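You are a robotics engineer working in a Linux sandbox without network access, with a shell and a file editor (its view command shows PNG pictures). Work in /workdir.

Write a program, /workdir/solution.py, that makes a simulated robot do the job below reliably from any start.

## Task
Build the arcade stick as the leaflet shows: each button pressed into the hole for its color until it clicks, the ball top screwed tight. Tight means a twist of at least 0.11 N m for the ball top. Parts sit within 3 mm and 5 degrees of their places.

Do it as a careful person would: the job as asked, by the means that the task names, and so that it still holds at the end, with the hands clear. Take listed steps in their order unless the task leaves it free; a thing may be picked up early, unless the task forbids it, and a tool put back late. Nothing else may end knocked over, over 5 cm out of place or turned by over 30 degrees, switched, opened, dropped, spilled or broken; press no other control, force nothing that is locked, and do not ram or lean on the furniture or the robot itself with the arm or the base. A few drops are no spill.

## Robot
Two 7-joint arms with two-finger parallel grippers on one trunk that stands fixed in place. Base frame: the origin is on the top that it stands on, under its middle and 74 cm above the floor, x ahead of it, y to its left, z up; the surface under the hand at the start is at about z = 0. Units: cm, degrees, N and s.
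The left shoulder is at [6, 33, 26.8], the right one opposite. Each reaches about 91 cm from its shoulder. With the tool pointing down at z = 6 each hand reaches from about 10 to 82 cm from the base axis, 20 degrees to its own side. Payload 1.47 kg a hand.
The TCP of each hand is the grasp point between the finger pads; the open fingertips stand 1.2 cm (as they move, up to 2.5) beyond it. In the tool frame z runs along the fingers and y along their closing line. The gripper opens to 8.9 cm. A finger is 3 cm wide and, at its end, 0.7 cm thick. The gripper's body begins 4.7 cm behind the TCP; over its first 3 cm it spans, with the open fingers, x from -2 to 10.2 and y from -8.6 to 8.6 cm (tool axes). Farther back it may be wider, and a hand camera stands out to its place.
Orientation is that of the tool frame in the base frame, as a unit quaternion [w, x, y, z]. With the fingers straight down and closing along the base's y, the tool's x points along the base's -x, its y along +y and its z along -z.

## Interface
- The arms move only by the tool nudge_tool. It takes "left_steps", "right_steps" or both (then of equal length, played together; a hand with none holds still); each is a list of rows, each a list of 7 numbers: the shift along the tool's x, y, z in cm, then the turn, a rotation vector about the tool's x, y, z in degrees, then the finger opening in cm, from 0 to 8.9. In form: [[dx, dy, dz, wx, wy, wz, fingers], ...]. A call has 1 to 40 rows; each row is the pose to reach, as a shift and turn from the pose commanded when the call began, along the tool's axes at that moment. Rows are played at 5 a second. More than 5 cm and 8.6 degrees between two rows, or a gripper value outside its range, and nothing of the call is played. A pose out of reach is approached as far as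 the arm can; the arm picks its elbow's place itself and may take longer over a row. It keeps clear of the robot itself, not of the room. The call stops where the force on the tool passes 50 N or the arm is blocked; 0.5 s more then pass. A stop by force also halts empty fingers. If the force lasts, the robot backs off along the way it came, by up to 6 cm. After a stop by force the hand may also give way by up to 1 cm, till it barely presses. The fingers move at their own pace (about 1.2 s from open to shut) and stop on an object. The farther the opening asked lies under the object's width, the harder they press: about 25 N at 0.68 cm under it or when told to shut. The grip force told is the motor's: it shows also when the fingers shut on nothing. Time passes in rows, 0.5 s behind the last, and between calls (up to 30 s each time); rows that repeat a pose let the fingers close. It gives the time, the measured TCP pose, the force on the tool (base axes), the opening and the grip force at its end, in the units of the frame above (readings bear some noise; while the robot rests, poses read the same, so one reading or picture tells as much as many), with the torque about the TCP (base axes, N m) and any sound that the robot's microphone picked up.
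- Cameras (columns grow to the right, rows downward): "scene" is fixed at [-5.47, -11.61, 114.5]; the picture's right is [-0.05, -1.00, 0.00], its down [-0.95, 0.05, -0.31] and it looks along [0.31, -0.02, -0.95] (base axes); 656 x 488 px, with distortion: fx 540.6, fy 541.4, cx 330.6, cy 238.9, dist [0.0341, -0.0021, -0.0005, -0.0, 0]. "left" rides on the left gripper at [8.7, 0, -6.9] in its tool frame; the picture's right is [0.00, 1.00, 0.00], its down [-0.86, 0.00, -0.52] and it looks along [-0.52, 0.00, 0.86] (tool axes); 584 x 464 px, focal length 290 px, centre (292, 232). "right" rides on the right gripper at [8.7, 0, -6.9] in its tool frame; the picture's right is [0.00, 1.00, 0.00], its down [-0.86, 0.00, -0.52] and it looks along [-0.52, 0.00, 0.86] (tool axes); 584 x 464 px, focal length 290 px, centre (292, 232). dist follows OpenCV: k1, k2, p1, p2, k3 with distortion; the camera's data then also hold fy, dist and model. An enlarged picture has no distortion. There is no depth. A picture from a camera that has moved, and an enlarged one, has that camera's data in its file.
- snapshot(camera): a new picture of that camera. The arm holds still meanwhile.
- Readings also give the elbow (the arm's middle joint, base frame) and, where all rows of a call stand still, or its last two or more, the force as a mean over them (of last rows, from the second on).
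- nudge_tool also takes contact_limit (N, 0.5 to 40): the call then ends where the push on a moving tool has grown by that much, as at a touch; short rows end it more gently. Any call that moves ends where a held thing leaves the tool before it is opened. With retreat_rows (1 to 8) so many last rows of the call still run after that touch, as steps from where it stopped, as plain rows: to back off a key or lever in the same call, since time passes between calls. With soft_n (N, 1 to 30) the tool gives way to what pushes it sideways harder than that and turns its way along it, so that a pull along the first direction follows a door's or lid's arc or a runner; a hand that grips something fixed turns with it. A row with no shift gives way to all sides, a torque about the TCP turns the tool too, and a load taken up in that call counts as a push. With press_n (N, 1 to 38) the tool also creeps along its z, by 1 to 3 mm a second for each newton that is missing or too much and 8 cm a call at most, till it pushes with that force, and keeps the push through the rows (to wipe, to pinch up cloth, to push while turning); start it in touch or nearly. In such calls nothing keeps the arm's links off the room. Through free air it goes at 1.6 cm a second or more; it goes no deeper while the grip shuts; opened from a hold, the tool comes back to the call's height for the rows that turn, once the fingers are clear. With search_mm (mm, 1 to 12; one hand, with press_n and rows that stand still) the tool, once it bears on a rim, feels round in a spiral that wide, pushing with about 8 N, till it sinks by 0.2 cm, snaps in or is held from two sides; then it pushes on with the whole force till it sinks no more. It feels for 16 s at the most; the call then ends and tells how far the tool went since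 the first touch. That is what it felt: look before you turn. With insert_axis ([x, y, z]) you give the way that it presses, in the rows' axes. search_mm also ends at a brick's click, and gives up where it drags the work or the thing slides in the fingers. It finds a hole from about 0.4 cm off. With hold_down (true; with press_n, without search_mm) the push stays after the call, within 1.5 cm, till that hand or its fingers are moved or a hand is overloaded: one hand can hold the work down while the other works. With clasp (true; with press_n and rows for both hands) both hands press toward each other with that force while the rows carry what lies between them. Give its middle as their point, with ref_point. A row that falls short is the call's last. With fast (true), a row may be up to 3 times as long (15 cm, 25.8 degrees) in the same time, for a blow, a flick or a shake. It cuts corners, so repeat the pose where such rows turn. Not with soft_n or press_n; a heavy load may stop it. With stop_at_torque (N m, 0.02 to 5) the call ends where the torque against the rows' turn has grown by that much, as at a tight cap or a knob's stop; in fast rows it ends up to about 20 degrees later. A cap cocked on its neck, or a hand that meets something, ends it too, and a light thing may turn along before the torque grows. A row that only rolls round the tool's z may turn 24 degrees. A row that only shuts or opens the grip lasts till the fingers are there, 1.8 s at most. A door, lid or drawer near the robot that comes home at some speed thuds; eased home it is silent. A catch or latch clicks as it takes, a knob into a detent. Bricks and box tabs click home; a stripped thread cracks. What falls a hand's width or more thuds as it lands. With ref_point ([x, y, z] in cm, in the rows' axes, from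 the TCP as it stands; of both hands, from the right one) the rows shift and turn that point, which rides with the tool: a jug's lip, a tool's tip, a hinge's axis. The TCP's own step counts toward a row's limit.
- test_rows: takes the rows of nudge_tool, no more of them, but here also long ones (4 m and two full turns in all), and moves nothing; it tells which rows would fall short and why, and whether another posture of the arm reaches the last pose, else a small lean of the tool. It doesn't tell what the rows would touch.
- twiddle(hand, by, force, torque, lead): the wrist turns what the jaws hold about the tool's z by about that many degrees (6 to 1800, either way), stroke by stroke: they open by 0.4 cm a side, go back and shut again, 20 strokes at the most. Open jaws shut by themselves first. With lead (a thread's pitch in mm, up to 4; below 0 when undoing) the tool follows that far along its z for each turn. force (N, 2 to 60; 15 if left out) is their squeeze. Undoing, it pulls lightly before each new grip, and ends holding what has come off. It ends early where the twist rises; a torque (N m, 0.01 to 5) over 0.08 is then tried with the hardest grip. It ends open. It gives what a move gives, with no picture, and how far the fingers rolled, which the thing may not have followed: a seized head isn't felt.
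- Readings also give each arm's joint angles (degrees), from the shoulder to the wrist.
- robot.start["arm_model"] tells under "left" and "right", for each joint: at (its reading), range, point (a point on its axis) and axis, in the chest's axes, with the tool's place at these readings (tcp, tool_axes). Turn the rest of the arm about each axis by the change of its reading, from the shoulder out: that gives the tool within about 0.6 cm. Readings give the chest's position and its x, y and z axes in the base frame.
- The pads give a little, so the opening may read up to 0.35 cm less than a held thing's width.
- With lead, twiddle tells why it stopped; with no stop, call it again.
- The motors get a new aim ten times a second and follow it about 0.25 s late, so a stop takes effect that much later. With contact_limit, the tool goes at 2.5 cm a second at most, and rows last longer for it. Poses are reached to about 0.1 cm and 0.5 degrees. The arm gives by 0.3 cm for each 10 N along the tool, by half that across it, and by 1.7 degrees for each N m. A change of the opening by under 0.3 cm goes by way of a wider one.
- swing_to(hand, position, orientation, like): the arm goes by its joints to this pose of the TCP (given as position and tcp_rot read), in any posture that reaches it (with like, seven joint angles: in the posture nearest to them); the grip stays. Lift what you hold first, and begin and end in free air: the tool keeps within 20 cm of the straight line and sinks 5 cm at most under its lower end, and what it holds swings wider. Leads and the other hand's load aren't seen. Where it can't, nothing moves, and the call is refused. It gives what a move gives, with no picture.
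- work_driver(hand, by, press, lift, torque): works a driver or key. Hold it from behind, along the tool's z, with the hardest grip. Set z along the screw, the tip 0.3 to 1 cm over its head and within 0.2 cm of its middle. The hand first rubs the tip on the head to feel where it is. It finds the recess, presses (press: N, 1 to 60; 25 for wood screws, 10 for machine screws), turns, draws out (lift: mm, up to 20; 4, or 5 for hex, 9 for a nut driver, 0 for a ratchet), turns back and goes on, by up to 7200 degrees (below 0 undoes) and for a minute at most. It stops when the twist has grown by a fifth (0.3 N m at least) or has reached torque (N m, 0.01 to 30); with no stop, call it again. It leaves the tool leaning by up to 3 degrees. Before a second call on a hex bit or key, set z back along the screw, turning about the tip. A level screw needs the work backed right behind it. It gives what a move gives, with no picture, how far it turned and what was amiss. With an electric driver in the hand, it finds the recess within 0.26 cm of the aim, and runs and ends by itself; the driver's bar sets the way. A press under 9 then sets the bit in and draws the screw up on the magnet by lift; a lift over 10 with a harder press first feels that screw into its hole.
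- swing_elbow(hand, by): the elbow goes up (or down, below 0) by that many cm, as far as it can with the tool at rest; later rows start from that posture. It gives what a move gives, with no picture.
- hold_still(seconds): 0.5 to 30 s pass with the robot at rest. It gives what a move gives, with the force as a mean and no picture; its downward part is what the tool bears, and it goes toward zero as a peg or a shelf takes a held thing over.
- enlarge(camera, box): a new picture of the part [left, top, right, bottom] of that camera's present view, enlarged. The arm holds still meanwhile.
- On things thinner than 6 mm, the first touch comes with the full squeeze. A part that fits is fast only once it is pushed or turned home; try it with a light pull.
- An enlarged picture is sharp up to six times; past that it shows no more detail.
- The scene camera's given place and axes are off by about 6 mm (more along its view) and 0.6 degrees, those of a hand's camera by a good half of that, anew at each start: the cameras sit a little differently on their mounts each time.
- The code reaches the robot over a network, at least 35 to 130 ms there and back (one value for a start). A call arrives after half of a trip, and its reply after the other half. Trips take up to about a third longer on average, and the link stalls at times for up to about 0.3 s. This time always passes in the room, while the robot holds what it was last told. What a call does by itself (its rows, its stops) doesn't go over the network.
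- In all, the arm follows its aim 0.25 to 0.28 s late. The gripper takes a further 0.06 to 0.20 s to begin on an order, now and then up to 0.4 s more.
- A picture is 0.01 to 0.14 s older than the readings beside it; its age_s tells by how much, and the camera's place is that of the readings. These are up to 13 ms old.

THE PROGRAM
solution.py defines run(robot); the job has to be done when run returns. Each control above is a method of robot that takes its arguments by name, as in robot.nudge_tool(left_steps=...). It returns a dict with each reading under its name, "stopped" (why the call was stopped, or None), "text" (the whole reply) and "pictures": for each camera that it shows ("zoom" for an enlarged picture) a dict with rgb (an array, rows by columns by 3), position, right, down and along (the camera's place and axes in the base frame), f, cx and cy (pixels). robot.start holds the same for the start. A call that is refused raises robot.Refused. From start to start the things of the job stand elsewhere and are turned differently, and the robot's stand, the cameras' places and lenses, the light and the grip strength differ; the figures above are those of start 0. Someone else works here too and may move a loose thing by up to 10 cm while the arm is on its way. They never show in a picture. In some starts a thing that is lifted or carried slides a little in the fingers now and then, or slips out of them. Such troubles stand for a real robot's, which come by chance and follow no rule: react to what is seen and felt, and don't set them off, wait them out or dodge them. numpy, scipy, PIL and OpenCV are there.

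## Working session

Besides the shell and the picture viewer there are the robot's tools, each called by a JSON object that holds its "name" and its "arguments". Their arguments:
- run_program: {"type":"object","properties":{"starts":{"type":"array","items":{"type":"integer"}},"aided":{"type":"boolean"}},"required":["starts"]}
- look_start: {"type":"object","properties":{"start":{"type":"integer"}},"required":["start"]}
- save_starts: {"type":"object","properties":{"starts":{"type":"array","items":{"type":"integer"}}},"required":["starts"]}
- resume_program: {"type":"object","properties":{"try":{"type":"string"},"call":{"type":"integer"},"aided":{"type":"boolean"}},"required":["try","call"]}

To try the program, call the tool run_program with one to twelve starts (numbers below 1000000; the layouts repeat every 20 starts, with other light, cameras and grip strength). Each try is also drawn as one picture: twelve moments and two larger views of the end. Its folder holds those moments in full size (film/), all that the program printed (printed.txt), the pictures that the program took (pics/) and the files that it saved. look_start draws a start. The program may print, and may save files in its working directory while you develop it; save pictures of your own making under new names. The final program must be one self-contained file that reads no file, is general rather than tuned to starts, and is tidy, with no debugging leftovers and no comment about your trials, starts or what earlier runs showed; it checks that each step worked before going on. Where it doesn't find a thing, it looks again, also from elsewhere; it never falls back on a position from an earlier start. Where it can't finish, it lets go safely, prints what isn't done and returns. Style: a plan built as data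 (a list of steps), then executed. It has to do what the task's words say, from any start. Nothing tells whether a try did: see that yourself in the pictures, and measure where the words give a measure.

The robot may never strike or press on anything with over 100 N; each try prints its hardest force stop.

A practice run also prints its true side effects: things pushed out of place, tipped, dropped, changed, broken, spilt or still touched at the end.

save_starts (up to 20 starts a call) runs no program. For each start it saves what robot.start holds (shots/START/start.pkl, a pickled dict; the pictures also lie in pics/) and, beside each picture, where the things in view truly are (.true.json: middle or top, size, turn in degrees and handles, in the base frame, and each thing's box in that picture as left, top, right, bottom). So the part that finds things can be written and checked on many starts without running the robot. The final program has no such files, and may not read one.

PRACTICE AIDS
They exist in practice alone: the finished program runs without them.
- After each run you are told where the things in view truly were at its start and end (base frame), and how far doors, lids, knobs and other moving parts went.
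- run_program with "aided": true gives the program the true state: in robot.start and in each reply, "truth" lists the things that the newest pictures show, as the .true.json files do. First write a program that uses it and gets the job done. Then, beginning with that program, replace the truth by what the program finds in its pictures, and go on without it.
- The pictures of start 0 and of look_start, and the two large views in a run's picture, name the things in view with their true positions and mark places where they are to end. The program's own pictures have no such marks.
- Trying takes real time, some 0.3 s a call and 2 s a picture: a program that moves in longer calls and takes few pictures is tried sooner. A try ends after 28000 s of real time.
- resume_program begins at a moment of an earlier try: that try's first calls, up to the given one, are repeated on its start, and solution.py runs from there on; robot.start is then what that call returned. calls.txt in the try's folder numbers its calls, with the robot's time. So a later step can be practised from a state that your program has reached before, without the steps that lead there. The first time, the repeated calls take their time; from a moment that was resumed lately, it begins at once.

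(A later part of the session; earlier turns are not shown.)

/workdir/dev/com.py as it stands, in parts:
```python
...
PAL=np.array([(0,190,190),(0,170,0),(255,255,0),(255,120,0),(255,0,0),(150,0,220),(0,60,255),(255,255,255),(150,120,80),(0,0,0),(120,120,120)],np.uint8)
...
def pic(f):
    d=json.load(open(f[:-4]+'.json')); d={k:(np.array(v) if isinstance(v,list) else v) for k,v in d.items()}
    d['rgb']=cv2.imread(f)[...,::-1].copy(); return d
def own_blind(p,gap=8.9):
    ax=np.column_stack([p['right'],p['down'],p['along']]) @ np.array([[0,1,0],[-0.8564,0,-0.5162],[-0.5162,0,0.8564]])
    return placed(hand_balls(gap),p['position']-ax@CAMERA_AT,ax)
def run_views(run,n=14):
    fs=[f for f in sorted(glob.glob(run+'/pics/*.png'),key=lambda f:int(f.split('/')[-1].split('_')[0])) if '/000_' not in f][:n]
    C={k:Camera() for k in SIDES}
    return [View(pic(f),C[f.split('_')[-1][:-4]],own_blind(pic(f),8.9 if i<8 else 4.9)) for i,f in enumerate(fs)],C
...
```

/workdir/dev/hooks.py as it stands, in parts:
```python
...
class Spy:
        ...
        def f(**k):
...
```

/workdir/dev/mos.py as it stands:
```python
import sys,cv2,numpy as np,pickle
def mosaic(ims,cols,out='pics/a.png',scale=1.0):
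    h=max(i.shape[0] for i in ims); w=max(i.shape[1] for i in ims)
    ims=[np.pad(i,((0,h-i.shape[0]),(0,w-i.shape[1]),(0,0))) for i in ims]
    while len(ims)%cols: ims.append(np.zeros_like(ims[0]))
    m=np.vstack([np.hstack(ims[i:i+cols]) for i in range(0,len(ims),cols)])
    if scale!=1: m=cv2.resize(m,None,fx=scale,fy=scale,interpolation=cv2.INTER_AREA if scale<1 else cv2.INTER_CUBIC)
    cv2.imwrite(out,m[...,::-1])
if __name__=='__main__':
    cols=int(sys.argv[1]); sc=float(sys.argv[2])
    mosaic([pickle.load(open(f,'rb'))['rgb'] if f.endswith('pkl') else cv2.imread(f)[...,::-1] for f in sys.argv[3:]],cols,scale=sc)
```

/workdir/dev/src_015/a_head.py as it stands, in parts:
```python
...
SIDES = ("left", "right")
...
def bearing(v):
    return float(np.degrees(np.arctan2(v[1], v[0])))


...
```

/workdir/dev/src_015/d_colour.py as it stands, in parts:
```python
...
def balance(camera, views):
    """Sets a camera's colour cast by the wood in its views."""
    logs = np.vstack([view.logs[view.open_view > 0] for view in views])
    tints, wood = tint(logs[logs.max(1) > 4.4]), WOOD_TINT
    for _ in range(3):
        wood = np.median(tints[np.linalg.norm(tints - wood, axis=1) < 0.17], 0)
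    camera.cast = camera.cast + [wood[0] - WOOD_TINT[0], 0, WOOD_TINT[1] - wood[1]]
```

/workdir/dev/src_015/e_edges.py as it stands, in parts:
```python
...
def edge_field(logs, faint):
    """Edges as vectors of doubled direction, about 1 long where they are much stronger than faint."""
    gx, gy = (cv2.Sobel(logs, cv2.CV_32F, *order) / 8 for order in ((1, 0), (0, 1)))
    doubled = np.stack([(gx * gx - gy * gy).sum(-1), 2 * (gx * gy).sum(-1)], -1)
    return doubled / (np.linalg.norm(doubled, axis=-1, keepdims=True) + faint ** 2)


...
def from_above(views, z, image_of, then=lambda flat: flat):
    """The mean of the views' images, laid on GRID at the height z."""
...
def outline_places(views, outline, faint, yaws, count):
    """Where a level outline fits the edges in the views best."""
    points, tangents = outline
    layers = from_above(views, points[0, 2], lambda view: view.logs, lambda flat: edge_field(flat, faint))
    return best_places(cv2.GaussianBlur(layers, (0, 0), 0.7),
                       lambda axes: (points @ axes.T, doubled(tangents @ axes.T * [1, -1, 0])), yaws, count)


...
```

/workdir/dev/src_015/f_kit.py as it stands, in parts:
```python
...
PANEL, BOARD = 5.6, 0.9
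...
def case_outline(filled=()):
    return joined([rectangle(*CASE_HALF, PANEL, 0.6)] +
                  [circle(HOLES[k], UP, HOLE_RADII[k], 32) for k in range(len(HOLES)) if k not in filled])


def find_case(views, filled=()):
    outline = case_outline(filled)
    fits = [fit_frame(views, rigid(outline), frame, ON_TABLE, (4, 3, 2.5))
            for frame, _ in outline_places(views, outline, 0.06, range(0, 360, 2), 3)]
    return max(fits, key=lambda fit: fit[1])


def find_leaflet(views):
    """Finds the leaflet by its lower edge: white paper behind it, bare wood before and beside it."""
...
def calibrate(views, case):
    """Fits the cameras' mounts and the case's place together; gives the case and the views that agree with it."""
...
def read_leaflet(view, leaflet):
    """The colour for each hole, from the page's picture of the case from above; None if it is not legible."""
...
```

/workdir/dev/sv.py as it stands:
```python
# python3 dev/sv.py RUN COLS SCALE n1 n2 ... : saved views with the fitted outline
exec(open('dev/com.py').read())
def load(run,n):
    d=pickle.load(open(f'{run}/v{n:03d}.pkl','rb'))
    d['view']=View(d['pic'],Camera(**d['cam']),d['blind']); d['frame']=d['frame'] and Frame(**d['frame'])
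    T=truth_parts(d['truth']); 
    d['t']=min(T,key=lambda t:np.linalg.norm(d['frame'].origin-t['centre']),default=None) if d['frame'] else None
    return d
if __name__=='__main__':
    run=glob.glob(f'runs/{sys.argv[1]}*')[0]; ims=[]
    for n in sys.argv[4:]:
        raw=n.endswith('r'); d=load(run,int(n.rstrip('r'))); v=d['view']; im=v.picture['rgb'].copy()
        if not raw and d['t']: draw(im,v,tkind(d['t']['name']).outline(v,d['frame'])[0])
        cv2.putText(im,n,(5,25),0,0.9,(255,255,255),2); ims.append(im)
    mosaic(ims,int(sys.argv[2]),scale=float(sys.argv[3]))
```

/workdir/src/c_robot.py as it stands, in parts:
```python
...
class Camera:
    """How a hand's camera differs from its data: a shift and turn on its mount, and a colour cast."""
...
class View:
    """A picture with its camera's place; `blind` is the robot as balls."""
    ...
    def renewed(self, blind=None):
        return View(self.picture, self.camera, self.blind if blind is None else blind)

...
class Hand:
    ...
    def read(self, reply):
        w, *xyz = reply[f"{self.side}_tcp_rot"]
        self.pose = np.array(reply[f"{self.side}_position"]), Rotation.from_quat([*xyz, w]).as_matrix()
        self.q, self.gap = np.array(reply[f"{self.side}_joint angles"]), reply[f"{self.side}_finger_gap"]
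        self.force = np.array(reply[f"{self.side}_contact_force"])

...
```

```bash
cd /workdir && cat src/d_colour.py src/f_kit.py; cat dev/com.py
```

```text
# ---------------------------------------------------------------- colours

HUES = {"teal": -176, "green": 146, "yellow": 80, "orange": 40, "red": -2, "pink": -28, "purple": -60, "blue": -128}
COLOURS = [*HUES, "white", "wood", "dark", "dull"]
WHITE_POINT, WOOD_TINT = np.array([0.04, 0.07]), np.array([0.15, 0.24])


def tint(logs):
    """Colour without brightness, as a vector from white."""
    return logs[..., :2] - logs[..., 1:] - WHITE_POINT


def hue_gaps(tints, names):
    hue = np.degrees(np.arctan2(tints[..., 1], tints[..., 0]))
    return np.abs((hue[..., None] - np.array([HUES[name] for name in names]) + 180) % 360 - 180)


def colour_of(shade, kind):
    """Which of the colours that this kind of part comes in the tint is, or None."""
    names = [name for name in HUES if kind in KINDS.get(name, ())]
    if np.linalg.norm(shade) < 0.27 or not names:
        return "white" if kind in KINDS["white"] and np.linalg.norm(shade) < 0.33 else None
    gaps = hue_gaps(shade, names)
    return names[gaps.argmin()] if gaps.min() < 35 else None


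def colour_map(logs):
    """For each pixel, its colour's place in COLOURS."""
    tints, bright = tint(logs), logs.max(-1)
    strength = np.linalg.norm(tints, axis=-1)
    along = tints @ unit(WOOD_TINT)
    aside = np.abs(tints @ unit(WOOD_TINT[::-1] * [1, -1]))
    wood = (along > 0.13) & (along < 0.58) & (aside < 0.13) & (bright > 4.2)
    level = np.median(bright[wood]) if wood.mean() > 0.03 else 5.3
    rules = [(wood, COLOURS.index("wood")), ((strength > 0.38) & (bright > 3.8), hue_gaps(tints, HUES).argmin(-1)),
             ((strength < 0.16) & (logs.min(-1) > level - 0.35), COLOURS.index("white")),
             (bright < level - 0.45, COLOURS.index("dark"))]
    return np.select(*zip(*rules), COLOURS.index("dull")).astype(np.uint8)


def balance(camera, views):
    """Sets a camera's colour cast by the wood in its views."""
    logs = np.vstack([view.logs[view.open_view > 0] for view in views])
    tints, wood = tint(logs[logs.max(1) > 4.4]), WOOD_TINT
    for _ in range(3):
        wood = np.median(tints[np.linalg.norm(tints - wood, axis=1) < 0.17], 0)
    camera.cast = camera.cast + [wood[0] - WOOD_TINT[0], 0, WOOD_TINT[1] - wood[1]]


# ---------------------------------------------------------------- the kit

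PANEL, BOARD = 5.6, 0.9
CASE_HALF = np.array([9.5, 14.0])
HOLES = np.array([(u, v, PANEL) for row in ([6.7] * 4, [0.4, 1.7, 1.7, 1.1], [-3.8, -2.5, -2.5, -3.1])
                  for u, v in zip(row, [0.6, -3.3, -7.2, -11.1])])
HOLE_RADII = [1.2] * 4 + [1.5] * 8
SHAFT, SHAFT_TOP = np.array([-1.2, 8.5, PANEL]), 9.3
BOARD_OUTLINE = rectangle(10, 10, BOARD, 0.4)
PAGE_HALF, PAGE_HEIGHT, PAGE_UP, LEAFLET_DEPTH = 21.0, 29.7, unit([1, 0, 3 ** 0.5]), 19.3
ON_TABLE = [9, 9, 1e-3, 1e-3, 1e-3, 20]
MOUNT_SLACK, POSE_NOISE = [0.3, 0.3, 0.4, 0.35, 0.35, 0.35], np.array([0.04, 0.04, 0.04, 0.08, 0.08, 0.08])


def on_page(right, up):
    """A point of the page in the leaflet's frame, whose origin lies under the middle of the lower edge."""
    return np.multiply.outer(right, [0, -1, 0]) + np.multiply.outer(up, PAGE_UP) + 0.6 * UP


def case_outline(filled=()):
    return joined([rectangle(*CASE_HALF, PANEL, 0.6)] +
                  [circle(HOLES[k], UP, HOLE_RADII[k], 32) for k in range(len(HOLES)) if k not in filled])


def find_case(views, filled=()):
    outline = case_outline(filled)
    fits = [fit_frame(views, rigid(outline), frame, ON_TABLE, (4, 3, 2.5))
            for frame, _ in outline_places(views, outline, 0.06, range(0, 360, 2), 3)]
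    return max(fits, key=lambda fit: fit[1])


def find_leaflet(views):
    """Finds the leaflet by its lower edge: white paper behind it, bare wood before and beside it."""
    layers = from_above(views, 0, lambda view: view.share("wood") - view.share("white"))
    wood = polyline([(1.5, 21.7, 0), (-0.6, 21.7, 0), (-0.6, -21.7, 0), (1.5, -21.7, 0)], 0.3)[0]
    paper = polyline([(1.5, 20.3, 0), (0.6, 20.3, 0), (0.6, -20.3, 0), (1.5, -20.3, 0)], 0.3)[0]
    points, weights = np.vstack([wood, paper]), np.r_[np.ones(len(wood)), -np.ones(len(paper))][:, None]
    page = polyline(on_page(PAGE_HALF * np.array([-1, 1, 1, -1, -1]), PAGE_HEIGHT * np.array([0, 0, 1, 1, 0])), 0.7)
    (frame, score), = best_places(layers, lambda axes: (points @ axes.T, weights), range(-60, 61, 1), 1)
    return fit_frame(views, rigid(page), frame, ON_TABLE, (6, 4, 2.5))[0], score


def calibrate(views, case):
    """Fits the cameras' mounts and the case's place together; gives the case and the views that agree with it."""
    cameras = list({id(view.camera): view.camera for view in views}.values())
    outline, used = rigid(case_outline()), []
    firm = np.diag(np.r_[ON_TABLE, MOUNT_SLACK * len(cameras)] ** -2.0)
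    pull = -firm @ np.concatenate([np.zeros(6)] + [camera.mount for camera in cameras])
    for view in (view.renewed() for view in views):
        seen, share = fit_frame([view], outline, best_shifts(view, outline, [case], 1.5)[0][1], [1] * 6, (5, 4, 3, 2, 2))
        points, gain, _ = edges_near(view, *outline(view, seen), 2)
        if share > 0.85 and len(points) > 150:
            by_case = motion_rows(points, gain, case.origin)
            by_mount = -motion_rows(points, gain, view.position) @ np.kron(np.eye(2), view.axes)
            rows = np.hstack([by_case] + [by_mount * (camera is view.camera) for camera in cameras])
            weighted = np.linalg.solve(np.eye(len(rows)) + by_mount * POSE_NOISE ** 2 @ by_mount.T, rows).T
            firm, pull = firm + weighted @ rows, pull + weighted @ by_case @ case.step_to(seen)
            used.append(view)
    step = np.linalg.solve(firm, pull)
    for camera, change in zip(cameras, step[6:].reshape(-1, 6)):
        camera.mount = camera.mount + change
    return case.moved(step[:6]), used


def read_leaflet(view, leaflet):
    """The colour for each hole, from the page's picture of the case from above; None if it is not legible."""
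    pitch = 0.05
    right, up = np.meshgrid(np.arange(-PAGE_HALF, PAGE_HALF, pitch), np.arange(PAGE_HEIGHT, 0, -pitch))
    points = leaflet.out(on_page(right, up))
    page = cv2.remap(view.logs, view.project(points).astype(np.float32), None, cv2.INTER_LINEAR)
    seen = view.shows(points) & ((view.position - leaflet.origin) @ leaflet.axes @ np.cross(PAGE_UP, [0, 1, 0]) > 10)
    if not seen.any():
        return None
    paper = np.percentile(page[seen], 80, axis=0)
    dark = seen & (page.mean(-1) < paper.mean() - 0.7)
    for contour in cv2.findContours(dark.astype(np.uint8), cv2.RETR_EXTERNAL, cv2.CHAIN_APPROX_NONE)[0]:
        left, top, wide, high = cv2.boundingRect(contour)
        if wide * pitch > 6 and cv2.contourArea(contour) > 0.85 * wide * high \
                and abs(wide / high - CASE_HALF[1] / CASE_HALF[0]) < 0.15:
            cells = np.rint([top, left] + (1 - HOLES[:, :2] / CASE_HALF) / 2 * [high, wide]).astype(int)
            colours = [colour_of(tint(page[r - 2:r + 3, c - 2:c + 3]).mean((0, 1)), hole_kind(hole))
                       for hole, (r, c) in enumerate(cells)]
            if all(colours):
                return colours
    return None
import sys,pickle,glob,time,json
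sys.path.insert(0,'dev')
from mos import mosaic
for f in sorted(glob.glob('src/*.py')): exec(compile(open(f).read(),f,'exec'))
np.set_printoptions(precision=2,suppress=True,linewidth=200)
PAL=np.array([(0,190,190),(0,170,0),(255,255,0),(255,120,0),(255,0,0),(150,0,220),(0,60,255),(255,255,255),(150,120,80),(0,0,0),(120,120,120)],np.uint8)
SURV=sorted(glob.glob('runs/01[01]_start*/survey.pkl'),key=lambda f:int(f.split('start')[1].split('/')[0]))
def survey(f):
    o,t,s=pickle.load(open(f,'rb'))
    T={(x['name'],tuple(x['centre'])):x for x in t if 'centre' in x}
    C={k:Camera() for k in SIDES}
    V=[View(v['pic'],C[v['side']],v['blind']) for v in o]
    for c in C.values(): balance(c,[v for v in V if v.camera is c])
    V=[v.renewed() for v in V]
    return V,list(T.values()),s
def labels(v): 
    a=PAL[v.colours]; a[v.open_view==0]=(a[v.open_view==0]*.5+np.array([0,50,80])).astype(np.uint8); return a

def draw(im,v,P,col=(0,255,0),k=1):
    for u in v.project(P): cv2.circle(im,tuple(np.clip(np.rint((u+.5)*k*16-8),-9999,99999).astype(int).tolist()),8,col,-1,cv2.LINE_AA,4)
    return im
def calibrated():
    return [([View(p,Camera(**c),b) for p,c,b in V],T,Frame(**c)) for V,T,c in pickle.load(open('dev/calib.pkl','rb'))]
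def truth_parts(T):
    return [t for t in T if any(k in t['name'] for k in('button','ball','cover','washer')) and 'board' not in t['name']]
def tcolour(n): return 'white' if 'washer' in n else 'red' if ('ball' in n or 'cover' in n) else n.split()[1]
def tkind(n): return WASHER if 'washer' in n else BALL if 'ball' in n else COVER if 'cover' in n else BIG if 'big' in n else SMALL
def make_room(V,c):
    R=Room([np.array([6,33.,0]),np.array([6,-33.,0])]); R.case=c; R.leaflet,_=find_leaflet(V); R.furnish(V); R.notice(V); return R
class FakeRobot:
    def __init__(s,n=0): s.start=pickle.load(open(f'shots/{n}/start.pkl','rb'))
def truth_frame(t):
    k=tkind(t['name']); c=np.array(t['centre'],float); ti=t['tilt']
    ax=UP if ti==0 else np.cos(np.radians(ti))*UP+np.sin(np.radians(ti))*heading(t['yaw']+90)
    if k is BALL: c=c-.1*ax
    return Frame(c,upright_to(ax))
def pic(f):
    d=json.load(open(f[:-4]+'.json')); d={k:(np.array(v) if isinstance(v,list) else v) for k,v in d.items()}
    d['rgb']=cv2.imread(f)[...,::-1].copy(); return d
def own_blind(p,gap=8.9):
    ax=np.column_stack([p['right'],p['down'],p['along']]) @ np.array([[0,1,0],[-0.8564,0,-0.5162],[-0.5162,0,0.8564]])
    return placed(hand_balls(gap),p['position']-ax@CAMERA_AT,ax)
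def run_views(run,n=14):
    fs=[f for f in sorted(glob.glob(run+'/pics/*.png'),key=lambda f:int(f.split('/')[-1].split('_')[0])) if '/000_' not in f][:n]
    C={k:Camera() for k in SIDES}
    return [View(pic(f),C[f.split('_')[-1][:-4]],own_blind(pic(f),8.9 if i<8 else 4.9)) for i,f in enumerate(fs)],C
def load(run,n):
    d=pickle.load(open(f'{run}/v{n:03d}.pkl','rb'))
    d['view']=View(d['pic'],Camera(**d['cam']),d['blind']); d['frame']=d['frame'] and Frame(**d['frame'])
    T=truth_parts(d['truth'])
    d['t']=min(T,key=lambda t:np.linalg.norm(d['frame'].origin-t['centre']),default=None) if d['frame'] else None
    return d
def dataset(pat='runs/014*'):
    out=[]
    for run in sorted(glob.glob(pat)):
        for f in sorted(glob.glob(run+'/v*.pkl')):
            d=load(run,int(f[-7:-4])); d['id']=run.split('start')[1]+'#'+str(int(f[-7:-4])); d['run']=run
            if d['t'] and np.linalg.norm(d['frame'].origin-d['t']['centre'])>2: d['t']=None
            out.append(d)
    return out
```

```bash
cd /workdir && cat > dev/t10.py <<'E'
exec(open('dev/com.py').read())
run=sys.argv[1]
fs=[f for f in sorted(glob.glob(run+'/pics/*.png'),key=lambda f:int(f.split('/')[-1].split('_')[0])) if '/000_' not in f][:16]
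C={k:Camera() for k in SIDES}
V=[View(pic(f),C[f.split('_')[-1][:-4]],own_blind(pic(f),8.9)) for f in fs]
for VV in (V[:8],V[8:16]):
    for c in C.values(): balance(c,[v.renewed() for v in VV if v.camera is c])
    VV=[v.renewed() for v in VV]
    case,sh=find_case(VV); print(case.origin,sh,[c.cast for c in C.values()])
    case,ag=calibrate(VV,case); VV=[v.renewed() for v in VV]
    lf,sc=find_leaflet(VV); print(len(ag),lf.origin,bearing(lf.axes[:,0]),sc,[read_leaflet(v,lf) for v in VV])
mosaic([v.picture['rgb'] for v in V[:8]]+[PAL[np.minimum(v.renewed().colours,10)] for v in V[:8]],4,scale=0.6)
E
python dev/t10.py runs/016_start63
```

```text
[ 30.33 -14.62  -0.  ] 0.31476178078625355 [array([-0.01,  0.  ,  0.03]), array([0.01, 0.  , 0.  ])]
0 [49.43  4.05 -0.  ] -0.5361520356569633 0.8308977484703064 [['white', 'red', 'green', 'white', 'teal', 'orange', 'yellow', 'purple', 'yellow', 'purple', 'teal', 'orange'], ['white', 'red', 'green', 'white', 'teal', 'orange', 'yellow', 'purple', 'yellow', 'purple', 'teal', 'orange'], None, None, ['white', 'red', 'green', 'white', 'teal', 'orange', 'yellow', 'purple', 'yellow', 'purple', 'teal', 'orange'], None, None, ['white', 'red', 'green', 'white', 'teal', 'orange', 'yellow', 'purple', 'yellow', 'purple', 'teal', 'orange']]
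[ 30.21 -14.3    0.  ] 0.3232810615199035 [array([-0.02,  0.  ,  0.03]), array([ 0.01,  0.  , -0.  ])]
0 [49.24  3.85  0.  ] -1.1110910783713144 0.9072962999343872 [['white', 'red', 'green', 'white', 'teal', 'orange', 'yellow', 'purple', 'yellow', 'purple', 'teal', 'orange'], None, ['white', 'red', 'green', 'white', 'teal', 'orange', 'yellow', 'purple', 'yellow', 'purple', 'teal', 'orange'], ['white', 'red', 'green', 'white', 'teal', 'orange', 'yellow', 'purple', 'yellow', 'purple', 'teal', 'orange'], ['white', 'red', 'green', 'white', 'teal', 'orange', 'yellow', 'purple', 'yellow', 'purple', 'teal', 'orange'], ['white', 'red', 'green', 'white', 'teal', 'orange', 'yellow', 'purple', 'yellow', 'purple', 'teal', 'orange'], ['white', 'red', 'green', 'white', 'teal', 'orange', 'yellow', 'purple', 'yellow', 'purple', 'teal', 'orange'], ['white', 'red', 'green', 'white', 'teal', 'orange', 'yellow', 'purple', 'yellow', 'purple', 'teal', 'orange']]
```

View /workdir/pics/a.png

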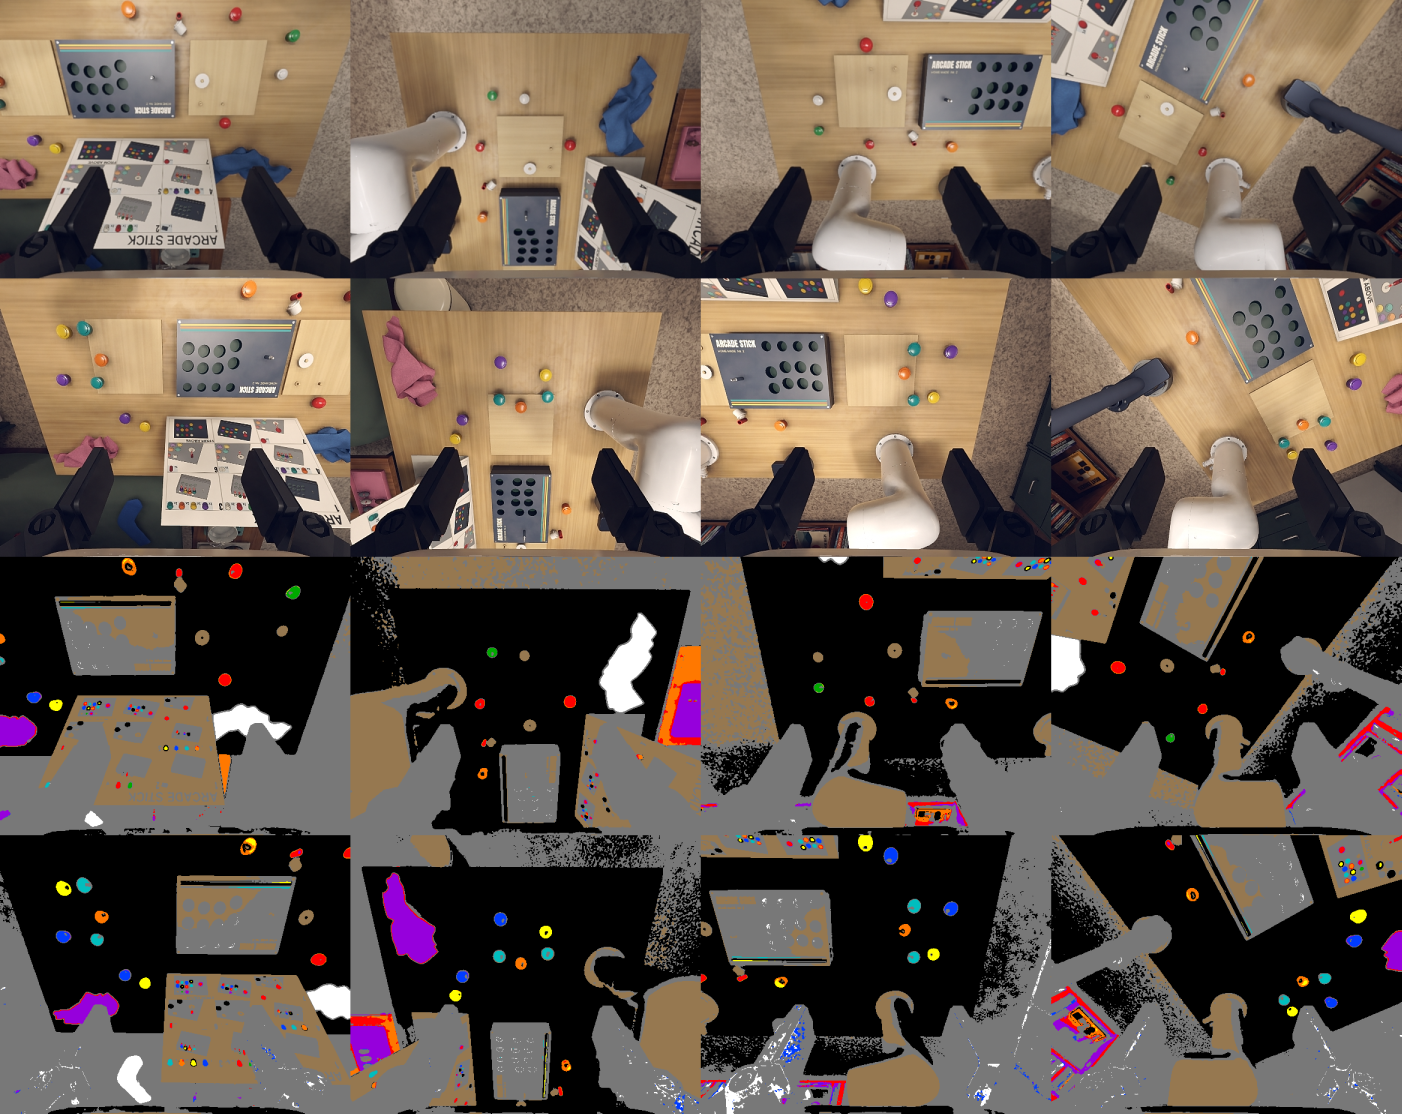

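```bash
cd /workdir && cat src/e_edges.py
```

```text
# ---------------------------------------------------------------- fitting outlines to pictures

CELL = 0.3
GRID = np.stack(np.meshgrid(np.arange(-6, 78, CELL), np.arange(-84, 84, CELL), indexing="ij"), -1)


@dataclass
class Frame:
    """The place and turn of a thing."""
    origin: np.ndarray
    axes: np.ndarray

    def out(self, points):
        return np.asarray(points) @ self.axes.T + self.origin

    def into(self, points):
        return (np.asarray(points) - self.origin) @ self.axes

    def carry(self, inner):
        return Frame(self.out(inner.origin), self.axes @ inner.axes)

    def hold(self, outer):
        return Frame(self.into(outer.origin), self.axes.T @ outer.axes)

    def moved(self, step):
        return Frame(self.origin + step[:3], turn(step[3:]) @ self.axes)

    def step_to(self, other):
        return np.r_[other.origin - self.origin, rotvec(other.axes @ self.axes.T)]


def polyline(corners, spacing):
    """Points along straight lines, and their tangents."""
    points, tangents = [], []
    for a, b in zip(np.array(corners, float), np.array(corners[1:], float)):
        count = max(int(np.linalg.norm(b - a) / spacing), 1)
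        points.append(a + (b - a) * (np.arange(count)[:, None] + 0.5) / count)
        tangents.append(np.tile(unit(b - a), (count, 1)))
    return np.vstack(points), np.vstack(tangents)


def rectangle(half_x, half_y, z, spacing):
    return polyline([(a * half_x, b * half_y, z) for a, b in ((1, 1), (-1, 1), (-1, -1), (1, -1), (1, 1))], spacing)


def joined(outlines):
    return tuple(np.vstack(part) for part in zip(*outlines))


def edge_field(logs, faint):
    """Edges as vectors of doubled direction, about 1 long where they are much stronger than faint."""
    gx, gy = (cv2.Sobel(logs, cv2.CV_32F, *order) / 8 for order in ((1, 0), (0, 1)))
    doubled = np.stack([(gx * gx - gy * gy).sum(-1), 2 * (gx * gy).sum(-1)], -1)
    return doubled / (np.linalg.norm(doubled, axis=-1, keepdims=True) + faint ** 2)


def doubled(normals):
    return np.stack([normals[..., 0] ** 2 - normals[..., 1] ** 2, 2 * normals[..., 0] * normals[..., 1]], -1)


def from_above(views, z, image_of, then=lambda flat: flat):
    """The mean of the views' images, laid on GRID at the height z."""
    total, count = 0.0, 0.0
    points = np.dstack([GRID, np.full(GRID.shape[:2], z)])
    for view in views:
        flat = then(cv2.remap(image_of(view), view.project(points).astype(np.float32), None, cv2.INTER_LINEAR))
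        seen = view.shows(points, 3)[..., None]
        total, count = total + flat.reshape(*GRID.shape[:2], -1) * seen, count + seen
    return (total / (count + 0.3)).astype(np.float32)


def best_places(layers, stencil, yaws, count):
    """Where a stencil fits maps of GRID best. stencil(axes) gives points and their weights on each layer."""
    best, best_yaw = np.full(GRID.shape[:2], -np.inf), np.zeros(GRID.shape[:2])
    for yaw in yaws:
        points, weights = stencil(turn(UP * yaw))
        cells = np.rint(points[:, :2] / CELL).astype(int)
        half = np.abs(cells).max()
        kernel = np.zeros((2 * half + 1, 2 * half + 1, layers.shape[2]), np.float32)
        np.add.at(kernel, tuple((cells + half).T), weights / len(points))
        score = sum(cv2.filter2D(layers[..., k], -1, kernel[..., k], borderType=cv2.BORDER_CONSTANT)
                    for k in range(layers.shape[2]))
        best_yaw[score > best] = yaw
        best = np.maximum(best, score)
    peaks = np.argwhere(best == ndimage.maximum_filter(best, int(8 / CELL)))
    peaks = sorted(map(tuple, peaks), key=lambda cell: -best[cell])[:count]
    return [(Frame(np.r_[GRID[cell], 0], turn(UP * best_yaw[cell])), best[cell]) for cell in peaks]


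def outline_places(views, outline, faint, yaws, count):
    """Where a level outline fits the edges in the views best."""
    points, tangents = outline
    layers = from_above(views, points[0, 2], lambda view: view.logs, lambda flat: edge_field(flat, faint))
    return best_places(cv2.GaussianBlur(layers, (0, 0), 0.7),
                       lambda axes: (points @ axes.T, doubled(tangents @ axes.T * [1, -1, 0])), yaws, count)


def edge_normals(view, points, tangents):
    pixels = view.project(points)
    return pixels, unit((view.project(points + 0.01 * tangents) - pixels)[:, ::-1] * [1, -1])


def best_shifts(view, outline_of, frames, roam):
    """Each frame, shifted across the view by up to roam (cm) to where its outline meets most edges, with its score."""
    scale = view.scale(frames[0].origin)
    shrink = min(18 / scale, 1.0)
    small = cv2.resize(view.logs, None, fx=shrink, fy=shrink, interpolation=cv2.INTER_AREA)
    pad = int(roam * scale * shrink) + 1
    edges = np.pad(cv2.GaussianBlur(edge_field(small, 0.05), (0, 0), 1.0), ((pad, pad), (pad, pad), (0, 0)))
    windows = np.lib.stride_tricks.sliding_window_view(edges, (2 * pad + 1, 2 * pad + 1), (0, 1))
    found = []
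    for frame in frames:
        pixels, normals = edge_normals(view, *outline_of(view, frame))
        inside = view.inside(pixels, 2 / shrink)
        columns, rows = np.rint((pixels[inside] + 0.5) * shrink - 0.5).astype(int).T
        score = np.tensordot(doubled(normals[inside]).astype(np.float32), windows[rows, columns], 2)
        row, column = np.unravel_index(score.argmax(), score.shape)
        shift = view.axes[:, :2] @ [column - pad, row - pad] / (shrink * scale)
        found.append((score.max() / (len(pixels) + 20), frame.moved(np.r_[shift, 0, 0, 0])))
    return sorted(found, key=lambda item: -item[0])


def edges_near(view, points, tangents, reach):
    """Seeks an edge within reach (pixels) of each point. Gives the points, their pixels per cm towards it,
    the edge's offset in pixels (nan if there is none)."""
    seen = view.shows(points, reach + 3)
    points, tangents = points[seen], tangents[seen]
    pixels, normals = edge_normals(view, points, tangents)
    steps = np.arange(-reach - 1.5, reach + 1.6, 0.5)
    probes = (pixels[:, None] + steps[:, None] * normals[:, None]).astype(np.float32)
    if not len(points):
        return points, points, np.zeros(0)
    sideways = (normals[:, None, ::-1] * [1, -1]).astype(np.float32)
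    profile = sum(cv2.remap(view.light, probes + k * sideways, None, cv2.INTER_CUBIC) for k in (-1, 0, 1)) / 3
    slope = 2 * ndimage.gaussian_filter1d(profile, 1.5, axis=1, order=1, mode="nearest")
    strength = np.linalg.norm(slope / (profile.mean(1, keepdims=True) + 0.01), axis=-1)[:, 2:-2]
    before, middle, after, steps = strength[:, :-2], strength[:, 1:-1], strength[:, 2:], steps[3:-3]
    peaks = np.sqrt(middle) * ((middle >= before) & (middle > after) & (middle > 0.04))
    best = np.arange(len(points)), (peaks * np.exp(-0.5 * (steps / (0.8 * reach)) ** 2)).argmax(1)
    fine = 0.25 * (before - after)[best] / np.minimum((before - 2 * middle + after)[best], -1e-9)
    gain = np.stack([((view.project(points + 0.01 * e) - pixels) * normals).sum(1) for e in np.eye(3)], 1) / 0.01
    return points, gain, np.where(peaks[best] > 0, steps[best[1]] + fine, np.nan)


def motion_rows(points, gain, pivot):
    """How the offsets of edges change with a shift, and a turn about the pivot."""
    return np.c_[gain, np.radians(np.cross(points - pivot, gain))]


def robust_step(rows, offsets, noise, slack, away):
    """The step that best explains the offsets, drawn back by `away` as firmly as the slack asks."""
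    rows, offsets = rows[np.isfinite(offsets)], offsets[np.isfinite(offsets)]
    step, firm = np.zeros(rows.shape[1]), 1 / np.asarray(slack, float) ** 2
    for widen in (4, 3, 2, 1.5, 1, 1):
        weight = 1 / ((widen * noise) ** 2 + (offsets - rows @ step) ** 2) / 9
        step = np.linalg.solve(rows.T * weight @ rows + np.diag(firm), rows.T * weight @ offsets - firm * away)
    return step


def fit_frame(views, outline_of, frame, slack, reaches, along=np.eye(3)):
    """Moves a frame till outline_of(view, frame) lies on edges; gives it and the share of points that do.
    The slack tells how far it may shift along, and turn about, each of the axes `along`."""
    prior, basis = frame, np.kron(np.eye(2), along)
    for reach in reaches:
        points, gain, offsets = (np.concatenate(part) for part in
                                 zip(*[edges_near(view, *outline_of(view, frame), reach) for view in views]))
        rows = motion_rows(points, gain, frame.origin) @ basis
        step = robust_step(rows, offsets, 0.15 * reach, slack, prior.step_to(frame) @ basis)
        frame = frame.moved(basis @ step)
    return frame, np.sum(np.abs(offsets - rows @ step) < 0.35 * reach) / max(len(offsets), 40)


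def rigid(outline):
    return lambda view, frame: (frame.out(outline[0]), outline[1] @ frame.axes.T)
```

```bash
cd /workdir && cat > dev/t11.py <<'E'
exec(open('dev/com.py').read())
ims=[]
for run in sorted(glob.glob(sys.argv[1])):
    V,C=run_views(run,8)
    for c in C.values(): balance(c,[v.renewed() for v in V if v.camera is c])
    V=[v.renewed() for v in V]
    o=case_outline()
    P=outline_places(V,o,0.06,range(0,360,2),6)
    print(run,[(f.origin[:2].round(1).tolist(),round(bearing(f.axes[:,0])),round(float(s),2)) for f,s in P[:4]])
    if len(ims)<2:
        L=from_above(V,PANEL,lambda v:v.logs,lambda f:edge_field(f,0.06))
        ims.append(np.repeat((np.linalg.norm(L,axis=-1)*255).clip(0,255).astype(np.uint8)[...,None],3,2))
        ims.append((from_above(V,PANEL,lambda v:v.picture['rgb'].astype(np.float32))).clip(0,255).astype(np.uint8))
mosaic(ims,2,scale=1.2)
E
python dev/t11.py 'runs/016_start6[3]'; cp pics/a.png pics/b.png; python dev/t11.py 'runs/01[56]_*'
```

```text
runs/016_start63 [([31.5, -0.0], 0, 0.54), ([35.4, -10.5], 180, 0.2), ([30.3, -14.7], 180, 0.2), ([35.1, -14.7], 180, 0.18)]
runs/015_start0 [([26.4, -15.0], 0, 0.64), ([30.3, -25.5], 180, 0.19), ([25.5, -29.4], -178, 0.18), ([34.8, -25.2], -178, 0.16)]
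runs/015_start1 [([26.4, -15.0], 0, 0.47), ([34.8, -29.4], 180, 0.14), ([54.3, -53.4], 180, 0.12), ([53.7, -20.7], 178, 0.1)]
runs/015_start10 [([31.5, -10.2], 0, 0.45), ([31.8, -21.9], 0, 0.16), ([26.1, -14.7], 92, 0.12), ([56.4, -5.4], 174, 0.11)]
runs/015_start16 [([31.5, 20.1], 0, 0.62), ([35.1, 9.6], 180, 0.22), ([30.3, 5.7], 180, 0.22), ([44.7, 9.3], 178, 0.16)]
runs/016_start62 [([31.8, 0.3], 0, 0.47), ([36.6, -6.0], -96, 0.18), ([35.1, -10.5], 178, 0.17), ([30.3, -14.4], 180, 0.16)]
runs/016_start63 [([31.5, -0.0], 0, 0.54), ([35.4, -10.5], 180, 0.2), ([30.3, -14.7], 180, 0.2), ([35.1, -14.7], 180, 0.18)]
runs/016_start65 [([31.5, -0.0], 0, 0.55), ([35.4, -10.5], 180, 0.2), ([30.3, -14.4], 180, 0.19), ([35.4, -14.4], 180, 0.18)]
runs/016_start67 [([30.9, -19.8], 0, 0.42), ([34.8, -30.3], 180, 0.17), ([30.6, -34.5], -176, 0.14), ([26.1, -24.6], 92, 0.14)]
runs/016_start69 [([31.5, -20.1], 0, 0.66), ([35.1, -30.6], 178, 0.21), ([30.6, -34.5], -178, 0.2), ([35.4, -34.8], 180, 0.19)]
runs/016_start71 [([31.5, -9.6], 0, 0.44), ([30.6, -24.3], -178, 0.16), ([39.6, -24.6], 178, 0.15), ([59.4, -7.8], 176, 0.12)]
runs/016_start72 [([31.5, -0.3], 0, 0.57), ([30.6, -14.7], -178, 0.2), ([35.4, -10.8], 180, 0.2), ([35.4, -14.7], 180, 0.19)]
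runs/016_start73 [([31.5, -9.9], 0, 0.48), ([35.1, -20.4], 180, 0.19), ([30.6, -24.3], -178, 0.17), ([26.1, -14.4], 90, 0.14)]
runs/016_start74 [([31.2, -0.3], 0, 0.57), ([35.1, -10.8], 180, 0.21), ([35.1, -14.7], 180, 0.2), ([39.3, -10.8], 178, 0.19)]
runs/016_start75 [([31.5, -19.8], 0, 0.49), ([35.4, -30.3], 180, 0.19), ([26.1, -25.8], 98, 0.14), ([30.3, -34.8], 180, 0.14)]
runs/016_start78 [([31.5, 20.1], 0, 0.61), ([35.4, 9.6], 180, 0.22), ([35.4, 5.7], 180, 0.2), ([30.6, 5.7], -178, 0.19)]
runs/016_start79 [([31.5, -0.0], 0, 0.6), ([35.1, -10.5], 180, 0.21), ([30.3, -14.4], 180, 0.19), ([26.1, -4.8], 92, 0.16)]
```

View /workdir/pics/b.png

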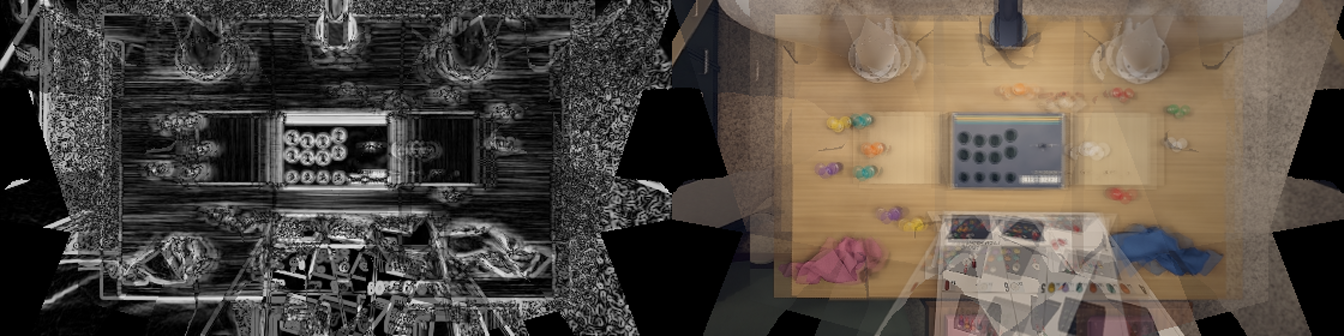

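```bash
cd /workdir && grep -A32 'teal big button in hole 5' runs/016_start67/log.txt | head -42 | cut -c1-250; echo ....; grep -A12 'teal big button in hole 11' runs/016_start67/log.txt | head -14 | cut -c1-200
```

```text
266/189 teal big button in hole 5 
272/194   examine teal [ 16.01 -30.3    1.4 ] big button teal 0.88 tilt 0 ERR [-0.06  0.09 -0.01] big teal button T0 #18
304/200     refused swing_to it found no way there; nothing moved 
308/202     refused swing_to it found no way there; nothing moved 
310/204     refused swing_to it found no way there; nothing moved 
314/206     refused swing_to it found no way there; nothing moved 
318/211     refused swing_to it found no way there; nothing moved 
318/212     refused swing_to it found no way there; nothing moved 
321/215     refused swing_to it found no way there; nothing moved 
321/216     refused swing_to it found no way there; nothing moved 
323/219     refused swing_to it found no way there; nothing moved 
325/221     refused swing_to it found no way there; nothing moved 
326/223     refused swing_to it found no way there; nothing moved 
326/224     refused swing_to it found no way there; nothing moved 
336/228     refused swing_to it found no way there; nothing moved 
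337/230     refused swing_to it found no way there; nothing moved 
347/235     test right hand would fall short: row 3, 4 (row 3: the arm would meet the robot's body; short by 1.0 cm and 0.0 degrees; no clear posture reaches the last  
353/237   ! no pose for it is in reach 
358/242   examine teal [ 34.55 -64.17   1.4 ] big button teal 0.92 tilt 0 ERR [-0.05  0.1  -0.03] big teal button T0 #19
362/247   again [ 0.02  0.   -0.03] 0.9 tilt 0 ERR [-0.02  0.11 -0.06] big teal button T0 #20
367/249   pick right 0.9 lean 0 [-0.19 -0.01 -0.04] [-49.6  11.8   1.4 139.   -0.5  29.2  57.4] 
369/250   grip 3.28 [-0.14 -0.05 -0.02] 
371/251   ! it slipped out of the fingers 
437/284   round [ 31.42 -20.04   0.  ] 0.81 0.87 [('white', array([25.78, 65.8 ,  1.4 ]), 1.0), ('orange', array([ 17.41, -16.54,   1.4 ]), 1.0), ('white', array([30.84, 49.12,  1.4 ]), 1.0), ('white', array([53.15, 41.83,  1.4 ]), 1.0), ('white', ar
442/288   examine teal [ 32.92 -69.9    1.4 ] big button teal 0.88 tilt 180 ERR [-0.03  0.09  0.06] big teal button T180 #21
448/293   again [-0.03  0.   -0.06] 0.88 tilt 179 ERR [-0.06  0.09  0.01] big teal button T180 #22
452/295   pick right 29.4 lean -40 [ 0.06 -0.01 -0.05] [-35.7  29.2  -1.4 117.  -42.5  59.9 -36.2] 
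454/296   grip 3.3 [-0.02 -0.08 -0.02] 
463/303   load [-0.08 -0.03  0.11] 140.8 0.69 3.3 tilt 71 ERR [-0.    0.12 -0.01] big teal button T70 #23
468/305   down [ 51.6 -40.8   0. ] 70 lean 71 [-0.01 -0.01  0.16] [ 0.3 -0.6  0.1] right [ -33.9   60.5    1.9   76.5   39.5  103.  -151.1] 
477/313   examine teal [ 50.76 -40.73   1.57] big button teal 0.87 tilt 83 ERR [-0.05  0.12  0.05] big teal button T83 #24
482/319   again [-0.02  0.01 -0.02] 0.91 tilt 83 ERR [-0.07  0.13  0.03] big teal button T83 #25
486/321   pick right 10.1 lean -23 [-0.02 -0.04  0.05] [-12.8  12.5   1.4 142.3 -85.5  12.9 -34.7] 
....
766/552 teal big button in hole 11 
772/557   examine teal [ 16.48 -30.08   1.4 ] big button teal 0.87 tilt 0 ERR [-0.07  0.15  0.05] big teal button T0 #52
808/560     refused swing_to it found no way there; nothing moved 
808/561     refused swing_to it found no way there; nothing moved 
812/565     refused swing_to it found no way there; nothing moved 
816/567     refused swing_to it found no way there; nothing moved 
819/570     refused swing_to it found no way there; nothing moved 
819/571     refused swing_to it found no way there; nothing moved 
820/573     refused swing_to it found no way there; nothing moved 
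820/574     refused swing_to it found no way there; nothing moved 
824/577     refused swing_to it found no way there; nothing moved 
828/579     refused swing_to it found no way there; nothing moved 
829/581     refused swing_to it found no way there; nothing moved 
--
```

```bash
cd /workdir && awk -F/ '$1>=596 && $1<=650' runs/016_start78/log.txt | cut -c1-170; echo ...; awk -F/ '$1>=840 && $1<=925' runs/016_start78/log.txt | cut -c1-170
```

```text
598/436   again [0.01 0.01 0.03] 0.85 tilt 0 ERR [ 0.06 -0.05 -0.02] big purple button T0 #48
603/438   pick right 1.2 lean 0 [0.07 0.02 0.06] [ 65.1 -11.7   2.1 167.6   0.9  24.3  51.6] 
605/439   grip 3.36 [0.07 0.02 0.08] 
610/444   case [ 0.04 -0.06 -0.  ] 0.65 
610/445   load [ 0.1   0.04 -0.06] 4.6 0.56 3.36 tilt 5 ERR [ 0.1  -0.12 -0.02] big purple button T0 #49
612/447   case [ 0.06 -0.06 -0.02] 0.66 
612/448   load [-0.06 -0.04  0.09] -0.4 0.75 3.36 tilt 5 ERR [ 0.1  -0.05  0.01] big purple button T5 #50
614/450   case [ 0.05 -0.04 -0.01] 0.68 
614/451   load [-0.02 -0.02 -0.03] -0.3 0.68 3.36 tilt 0 ERR [ 0.09 -0.01 -0.01] big purple button T0 #51
618/453   lead 0.9 0.3 True [ 0.05  0.08 -0.3 ] [ 63.2  24.2   1.9 108.7  -0.6  46.9  95.3] 
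619/455   case [ 0.05 -0.06 -0.  ] 0.67 
619/456   load [ 0.12  0.02 -0.09] 5.1 0.58 3.36 tilt 6 ERR [ 0.18 -0.11  0.11] big purple button T0 #52
621/458   case [ 0.04 -0.07 -0.01] 0.68 
621/459   load [-0.1   0.03  0.09] -0.3 0.67 3.36 tilt 6 ERR [ 0.09 -0.05 -0.04] big purple button T5 #53
622/461   case [ 0.06 -0.06 -0.01] 0.68 
622/462   load [ 0.03 -0.03 -0.02] 4.6 0.57 3.36 tilt 5 ERR [ 0.13 -0.14  0.05] big purple button T0 #54
624/464   case [ 0.04 -0.08 -0.01] 0.67 
624/465   load [-0.05  0.01  0.03] -0.3 0.73 3.36 tilt 5 ERR [ 0.08 -0.07 -0.02] big purple button T5 #55
625/466   ! it does not go in 
628/470   case [ 0.06 -0.05  0.  ] 0.65 
628/471   load [ 0.03  0.07 -0.07] 5.0 0.56 3.36 tilt 5 ERR [ 0.2  -0.03 -0.02] big purple button T0 #56
629/473   case [ 0.08 -0.03  0.03] 0.67 
629/474   load [-0.01 -0.01  0.02] -0.5 0.74 3.36 tilt 6 ERR [ 0.11 -0.1   0.04] big purple button T5 #57
631/476   case [ 0.11 -0.12 -0.01] 0.66 
631/477   load [ 0.02  0.02 -0.1 ] 4.6 0.66 3.36 tilt 5 ERR [0.11 0.03 0.13] big purple button T1 #58
632/479   case [ 0.06 -0.04 -0.02] 0.67 
632/480   load [-0.07 -0.04  0.16] -0.3 0.73 3.36 tilt 5 ERR [ 0.15 -0.07  0.02] big purple button T5 #59
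634/482   case [ 0.04 -0.07 -0.01] 0.65 
634/483   load [ 0.07  0.04 -0.08] 4.9 0.57 3.36 tilt 5 ERR [ 0.15 -0.    0.01] big purple button T1 #60
635/485   case [ 0.03 -0.03 -0.01] 0.66 
635/486   load [ 0.01 -0.08 -0.03] 5.8 0.59 3.36 tilt 1 ERR [ 0.17 -0.    0.05] big purple button T5 #61
640/488   lead 0.7 0.64 False [ 0.06 -0.02 -0.64] [ 66.2  22.2   0.3 113.8  -6.8  40.1  56.4] 
...
845/636   again [-0.01  0.05  0.02] 0.75 tilt 1 ERR [0.02 0.02 0.05] shaft cover T0 #80
850/638   pick left 1.9 lean 0 [ 0.04 -0.07  0.02] [ -3.4   2.3  -1.6 152.5   0.1  25.1 -95. ] 
851/639   grip 1.33 [ 0.04 -0.07  0.02] 
857/645   case [-0.03  0.04  0.02] 0.64 
857/646   load [ 0.02 -0.01 -0.04] 2.0 0.81 1.33 tilt 2 ERR [-0.01  0.08  0.02] shaft cover T0 #81
858/648   case [-0.02  0.    0.02] 0.63 
858/649   load [ 0.2  -0.02 -0.1 ] 2.3 0.74 1.33 tilt 1 ERR [ 0.08 -0.13  0.17] shaft cover T2 #82
864/651   lead 3.0 1.08 True [ 0.08  0.01 -1.08] [ 10.4 -37.4  -2.6 169.3   1.1  48.  -82.2] 
865/653   case [0.01 0.03 0.03] 0.65 
865/654   load [ 0.35 -0.   -0.55] 5.1 0.78 1.33 tilt 3 ERR [ 0.08 -0.5   0.79] shaft cover T2 #83
865/654   ! it has shifted in the fingers 
867/658   case [-0.03  0.01  0.02] 0.64 
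867/659   load [ 0.15  0.06 -0.06] 6.0 0.75 1.33 tilt 1 ERR [-0.02 -0.53  0.91] shaft cover T5 #84
869/661   case [-0.01  0.03  0.03] 0.64 
869/662   load [ 0.04 -0.03 -0.14] 6.0 0.73 1.33 tilt 0 ERR [ 0.   -0.57  0.95] shaft cover T7 #85
870/664   case [-0.02  0.04  0.01] 0.63 
870/665   load [-0.04 -0.01  0.04] 5.9 0.74 1.33 tilt 0 ERR [ 0.04 -0.52  1.  ] shaft cover T7 #86
871/667   case [-0.02  0.04  0.04] 0.63 
871/668   load [ 0.06  0.03 -0.06] 5.7 0.74 1.33 tilt 0 ERR [ 0.03 -0.66  1.08] shaft cover T7 #87
873/670   case [-0.01  0.04  0.04] 0.63 
873/671   load [ 0.01 -0.01 -0.  ] 5.4 0.7 1.33 tilt 1 ERR [ 0.04 -0.66  1.08] shaft cover T7 #88
874/673   case [-0.    0.03  0.02] 0.64 
874/674   load [-0.04 -0.02  0.07] 5.3 0.68 1.33 tilt 1 ERR [ 0.06 -0.55  0.9 ] shaft cover T6 #89
875/676   case [0.   0.03 0.02] 0.64 
875/677   load [ 0.02  0.   -0.03] 5.8 0.74 1.33 tilt 1 ERR [ 0.07 -0.57  0.93] shaft cover T6 #90
876/678   ! it does not go in 
879/682   case [-0.01  0.04 -0.  ] 0.62 
879/683   load [0.13 0.01 0.19] -5.6 0.65 1.33 tilt 11 ERR [ 0.39 -0.67  0.85] shaft cover T7 #91
879/683   ! it has shifted in the fingers 
881/687   case [-0.01  0.02  0.01] 0.69 
881/688   load [-0.13 -0.01 -0.19] 5.4 0.76 1.33 tilt 11 ERR [ 0.21 -0.79  0.83] shaft cover T4 #92
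881/688   ! it has shifted in the fingers 
884/692   case [-0.02  0.03  0.01] 0.63 
884/693   load [-0.03  0.04  0.07] 5.2 0.7 1.33 tilt 1 ERR [ 0.31 -0.54  0.97] shaft cover T6 #93
885/695   case [-0.03  0.04  0.01] 0.68 
885/696   load [-0.02 -0.03 -0.02] 4.9 0.74 1.33 tilt 1 ERR [ 0.3  -0.52  0.91] shaft cover T6 #94
886/698   case [-0.02  0.03  0.02] 0.67 
886/699   load [ 0.19 -0.03  0.12] -5.6 0.72 1.33 tilt 11 ERR [ 0.41 -0.73  0.78] shaft cover T6 #95
886/699   ! it has shifted in the fingers 
889/703   case [0.01 0.01 0.07] 0.7 
889/704   load [-0.25  0.   -0.11] 4.2 0.67 1.33 tilt 10 ERR [ 0.22 -0.65  0.76] shaft cover T5 #96
890/706   case [-0.01  0.02  0.02] 0.65 
890/707   load [ 0.13 -0.   -0.09] 5.5 0.72 1.33 tilt 1 ERR [ 0.16 -0.6   0.95] shaft cover T6 #97
890/707   ! it has shifted in the fingers 
893/711   case [0.01 0.05 0.02] 0.66 
893/712   load [-0.07 -0.01  0.09] 4.4 0.71 1.33 tilt 1 ERR [ 0.34 -0.43  0.92] shaft cover T7 #98
894/714   case [-0.04  0.01  0.01] 0.67 
894/715   load [-0.61  0.04  0.72] -0.7 0.76 1.33 tilt 5 ERR [ 0.02 -0.07  0.06] shaft cover T6 #99
894/715   ! it has shifted in the fingers 
897/719   case [0.01 0.01 0.04] 0.65 
897/720   load [-0.07 -0.03  0.01] -0.7 0.77 1.33 tilt 0 ERR [ 0.01 -0.02  0.04] shaft cover T1 #100
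898/722   case [-0.02  0.01  0.01] 0.69 
898/723   load [-0.02  0.07  0.09] -0.8 0.83 1.33 tilt 1 ERR [0.02 0.06 0.04] shaft cover T1 #101
906/725   lead 3.0 2.96 False [ 0.   -0.07 -2.96] [ 11.5 -32.6  -0.6 169.5  -1.3  44.2 -47.9] 
914/731   case [-0.01  0.02  0.02] 0.74 
914/732   seat [-0.05 -0.01  0.  ] 0.8 tilt 0 ERR [-0.02  0.02  0.02] shaft cover T0 #102
914/732 ball top screwed tight 
918/736   examine red [43.99 50.4   1.4 ] ball top red 0.97 tilt 0 ERR [ 0.02  0.03 -0.11] ball top T0 #103
924/741   bore 61 1 1.0 [-0.84  0.54 -0.08] 0.07 tilt 61 ERR [ 0.08  0.05 -0.1 ] ball top T0 #104
```

```bash
cd /workdir && python dev/sv.py 016_start78 4 0.62 49 49r 50 51 81 82 83 84 81r 83r 91 99
```

```text
(no output)
```

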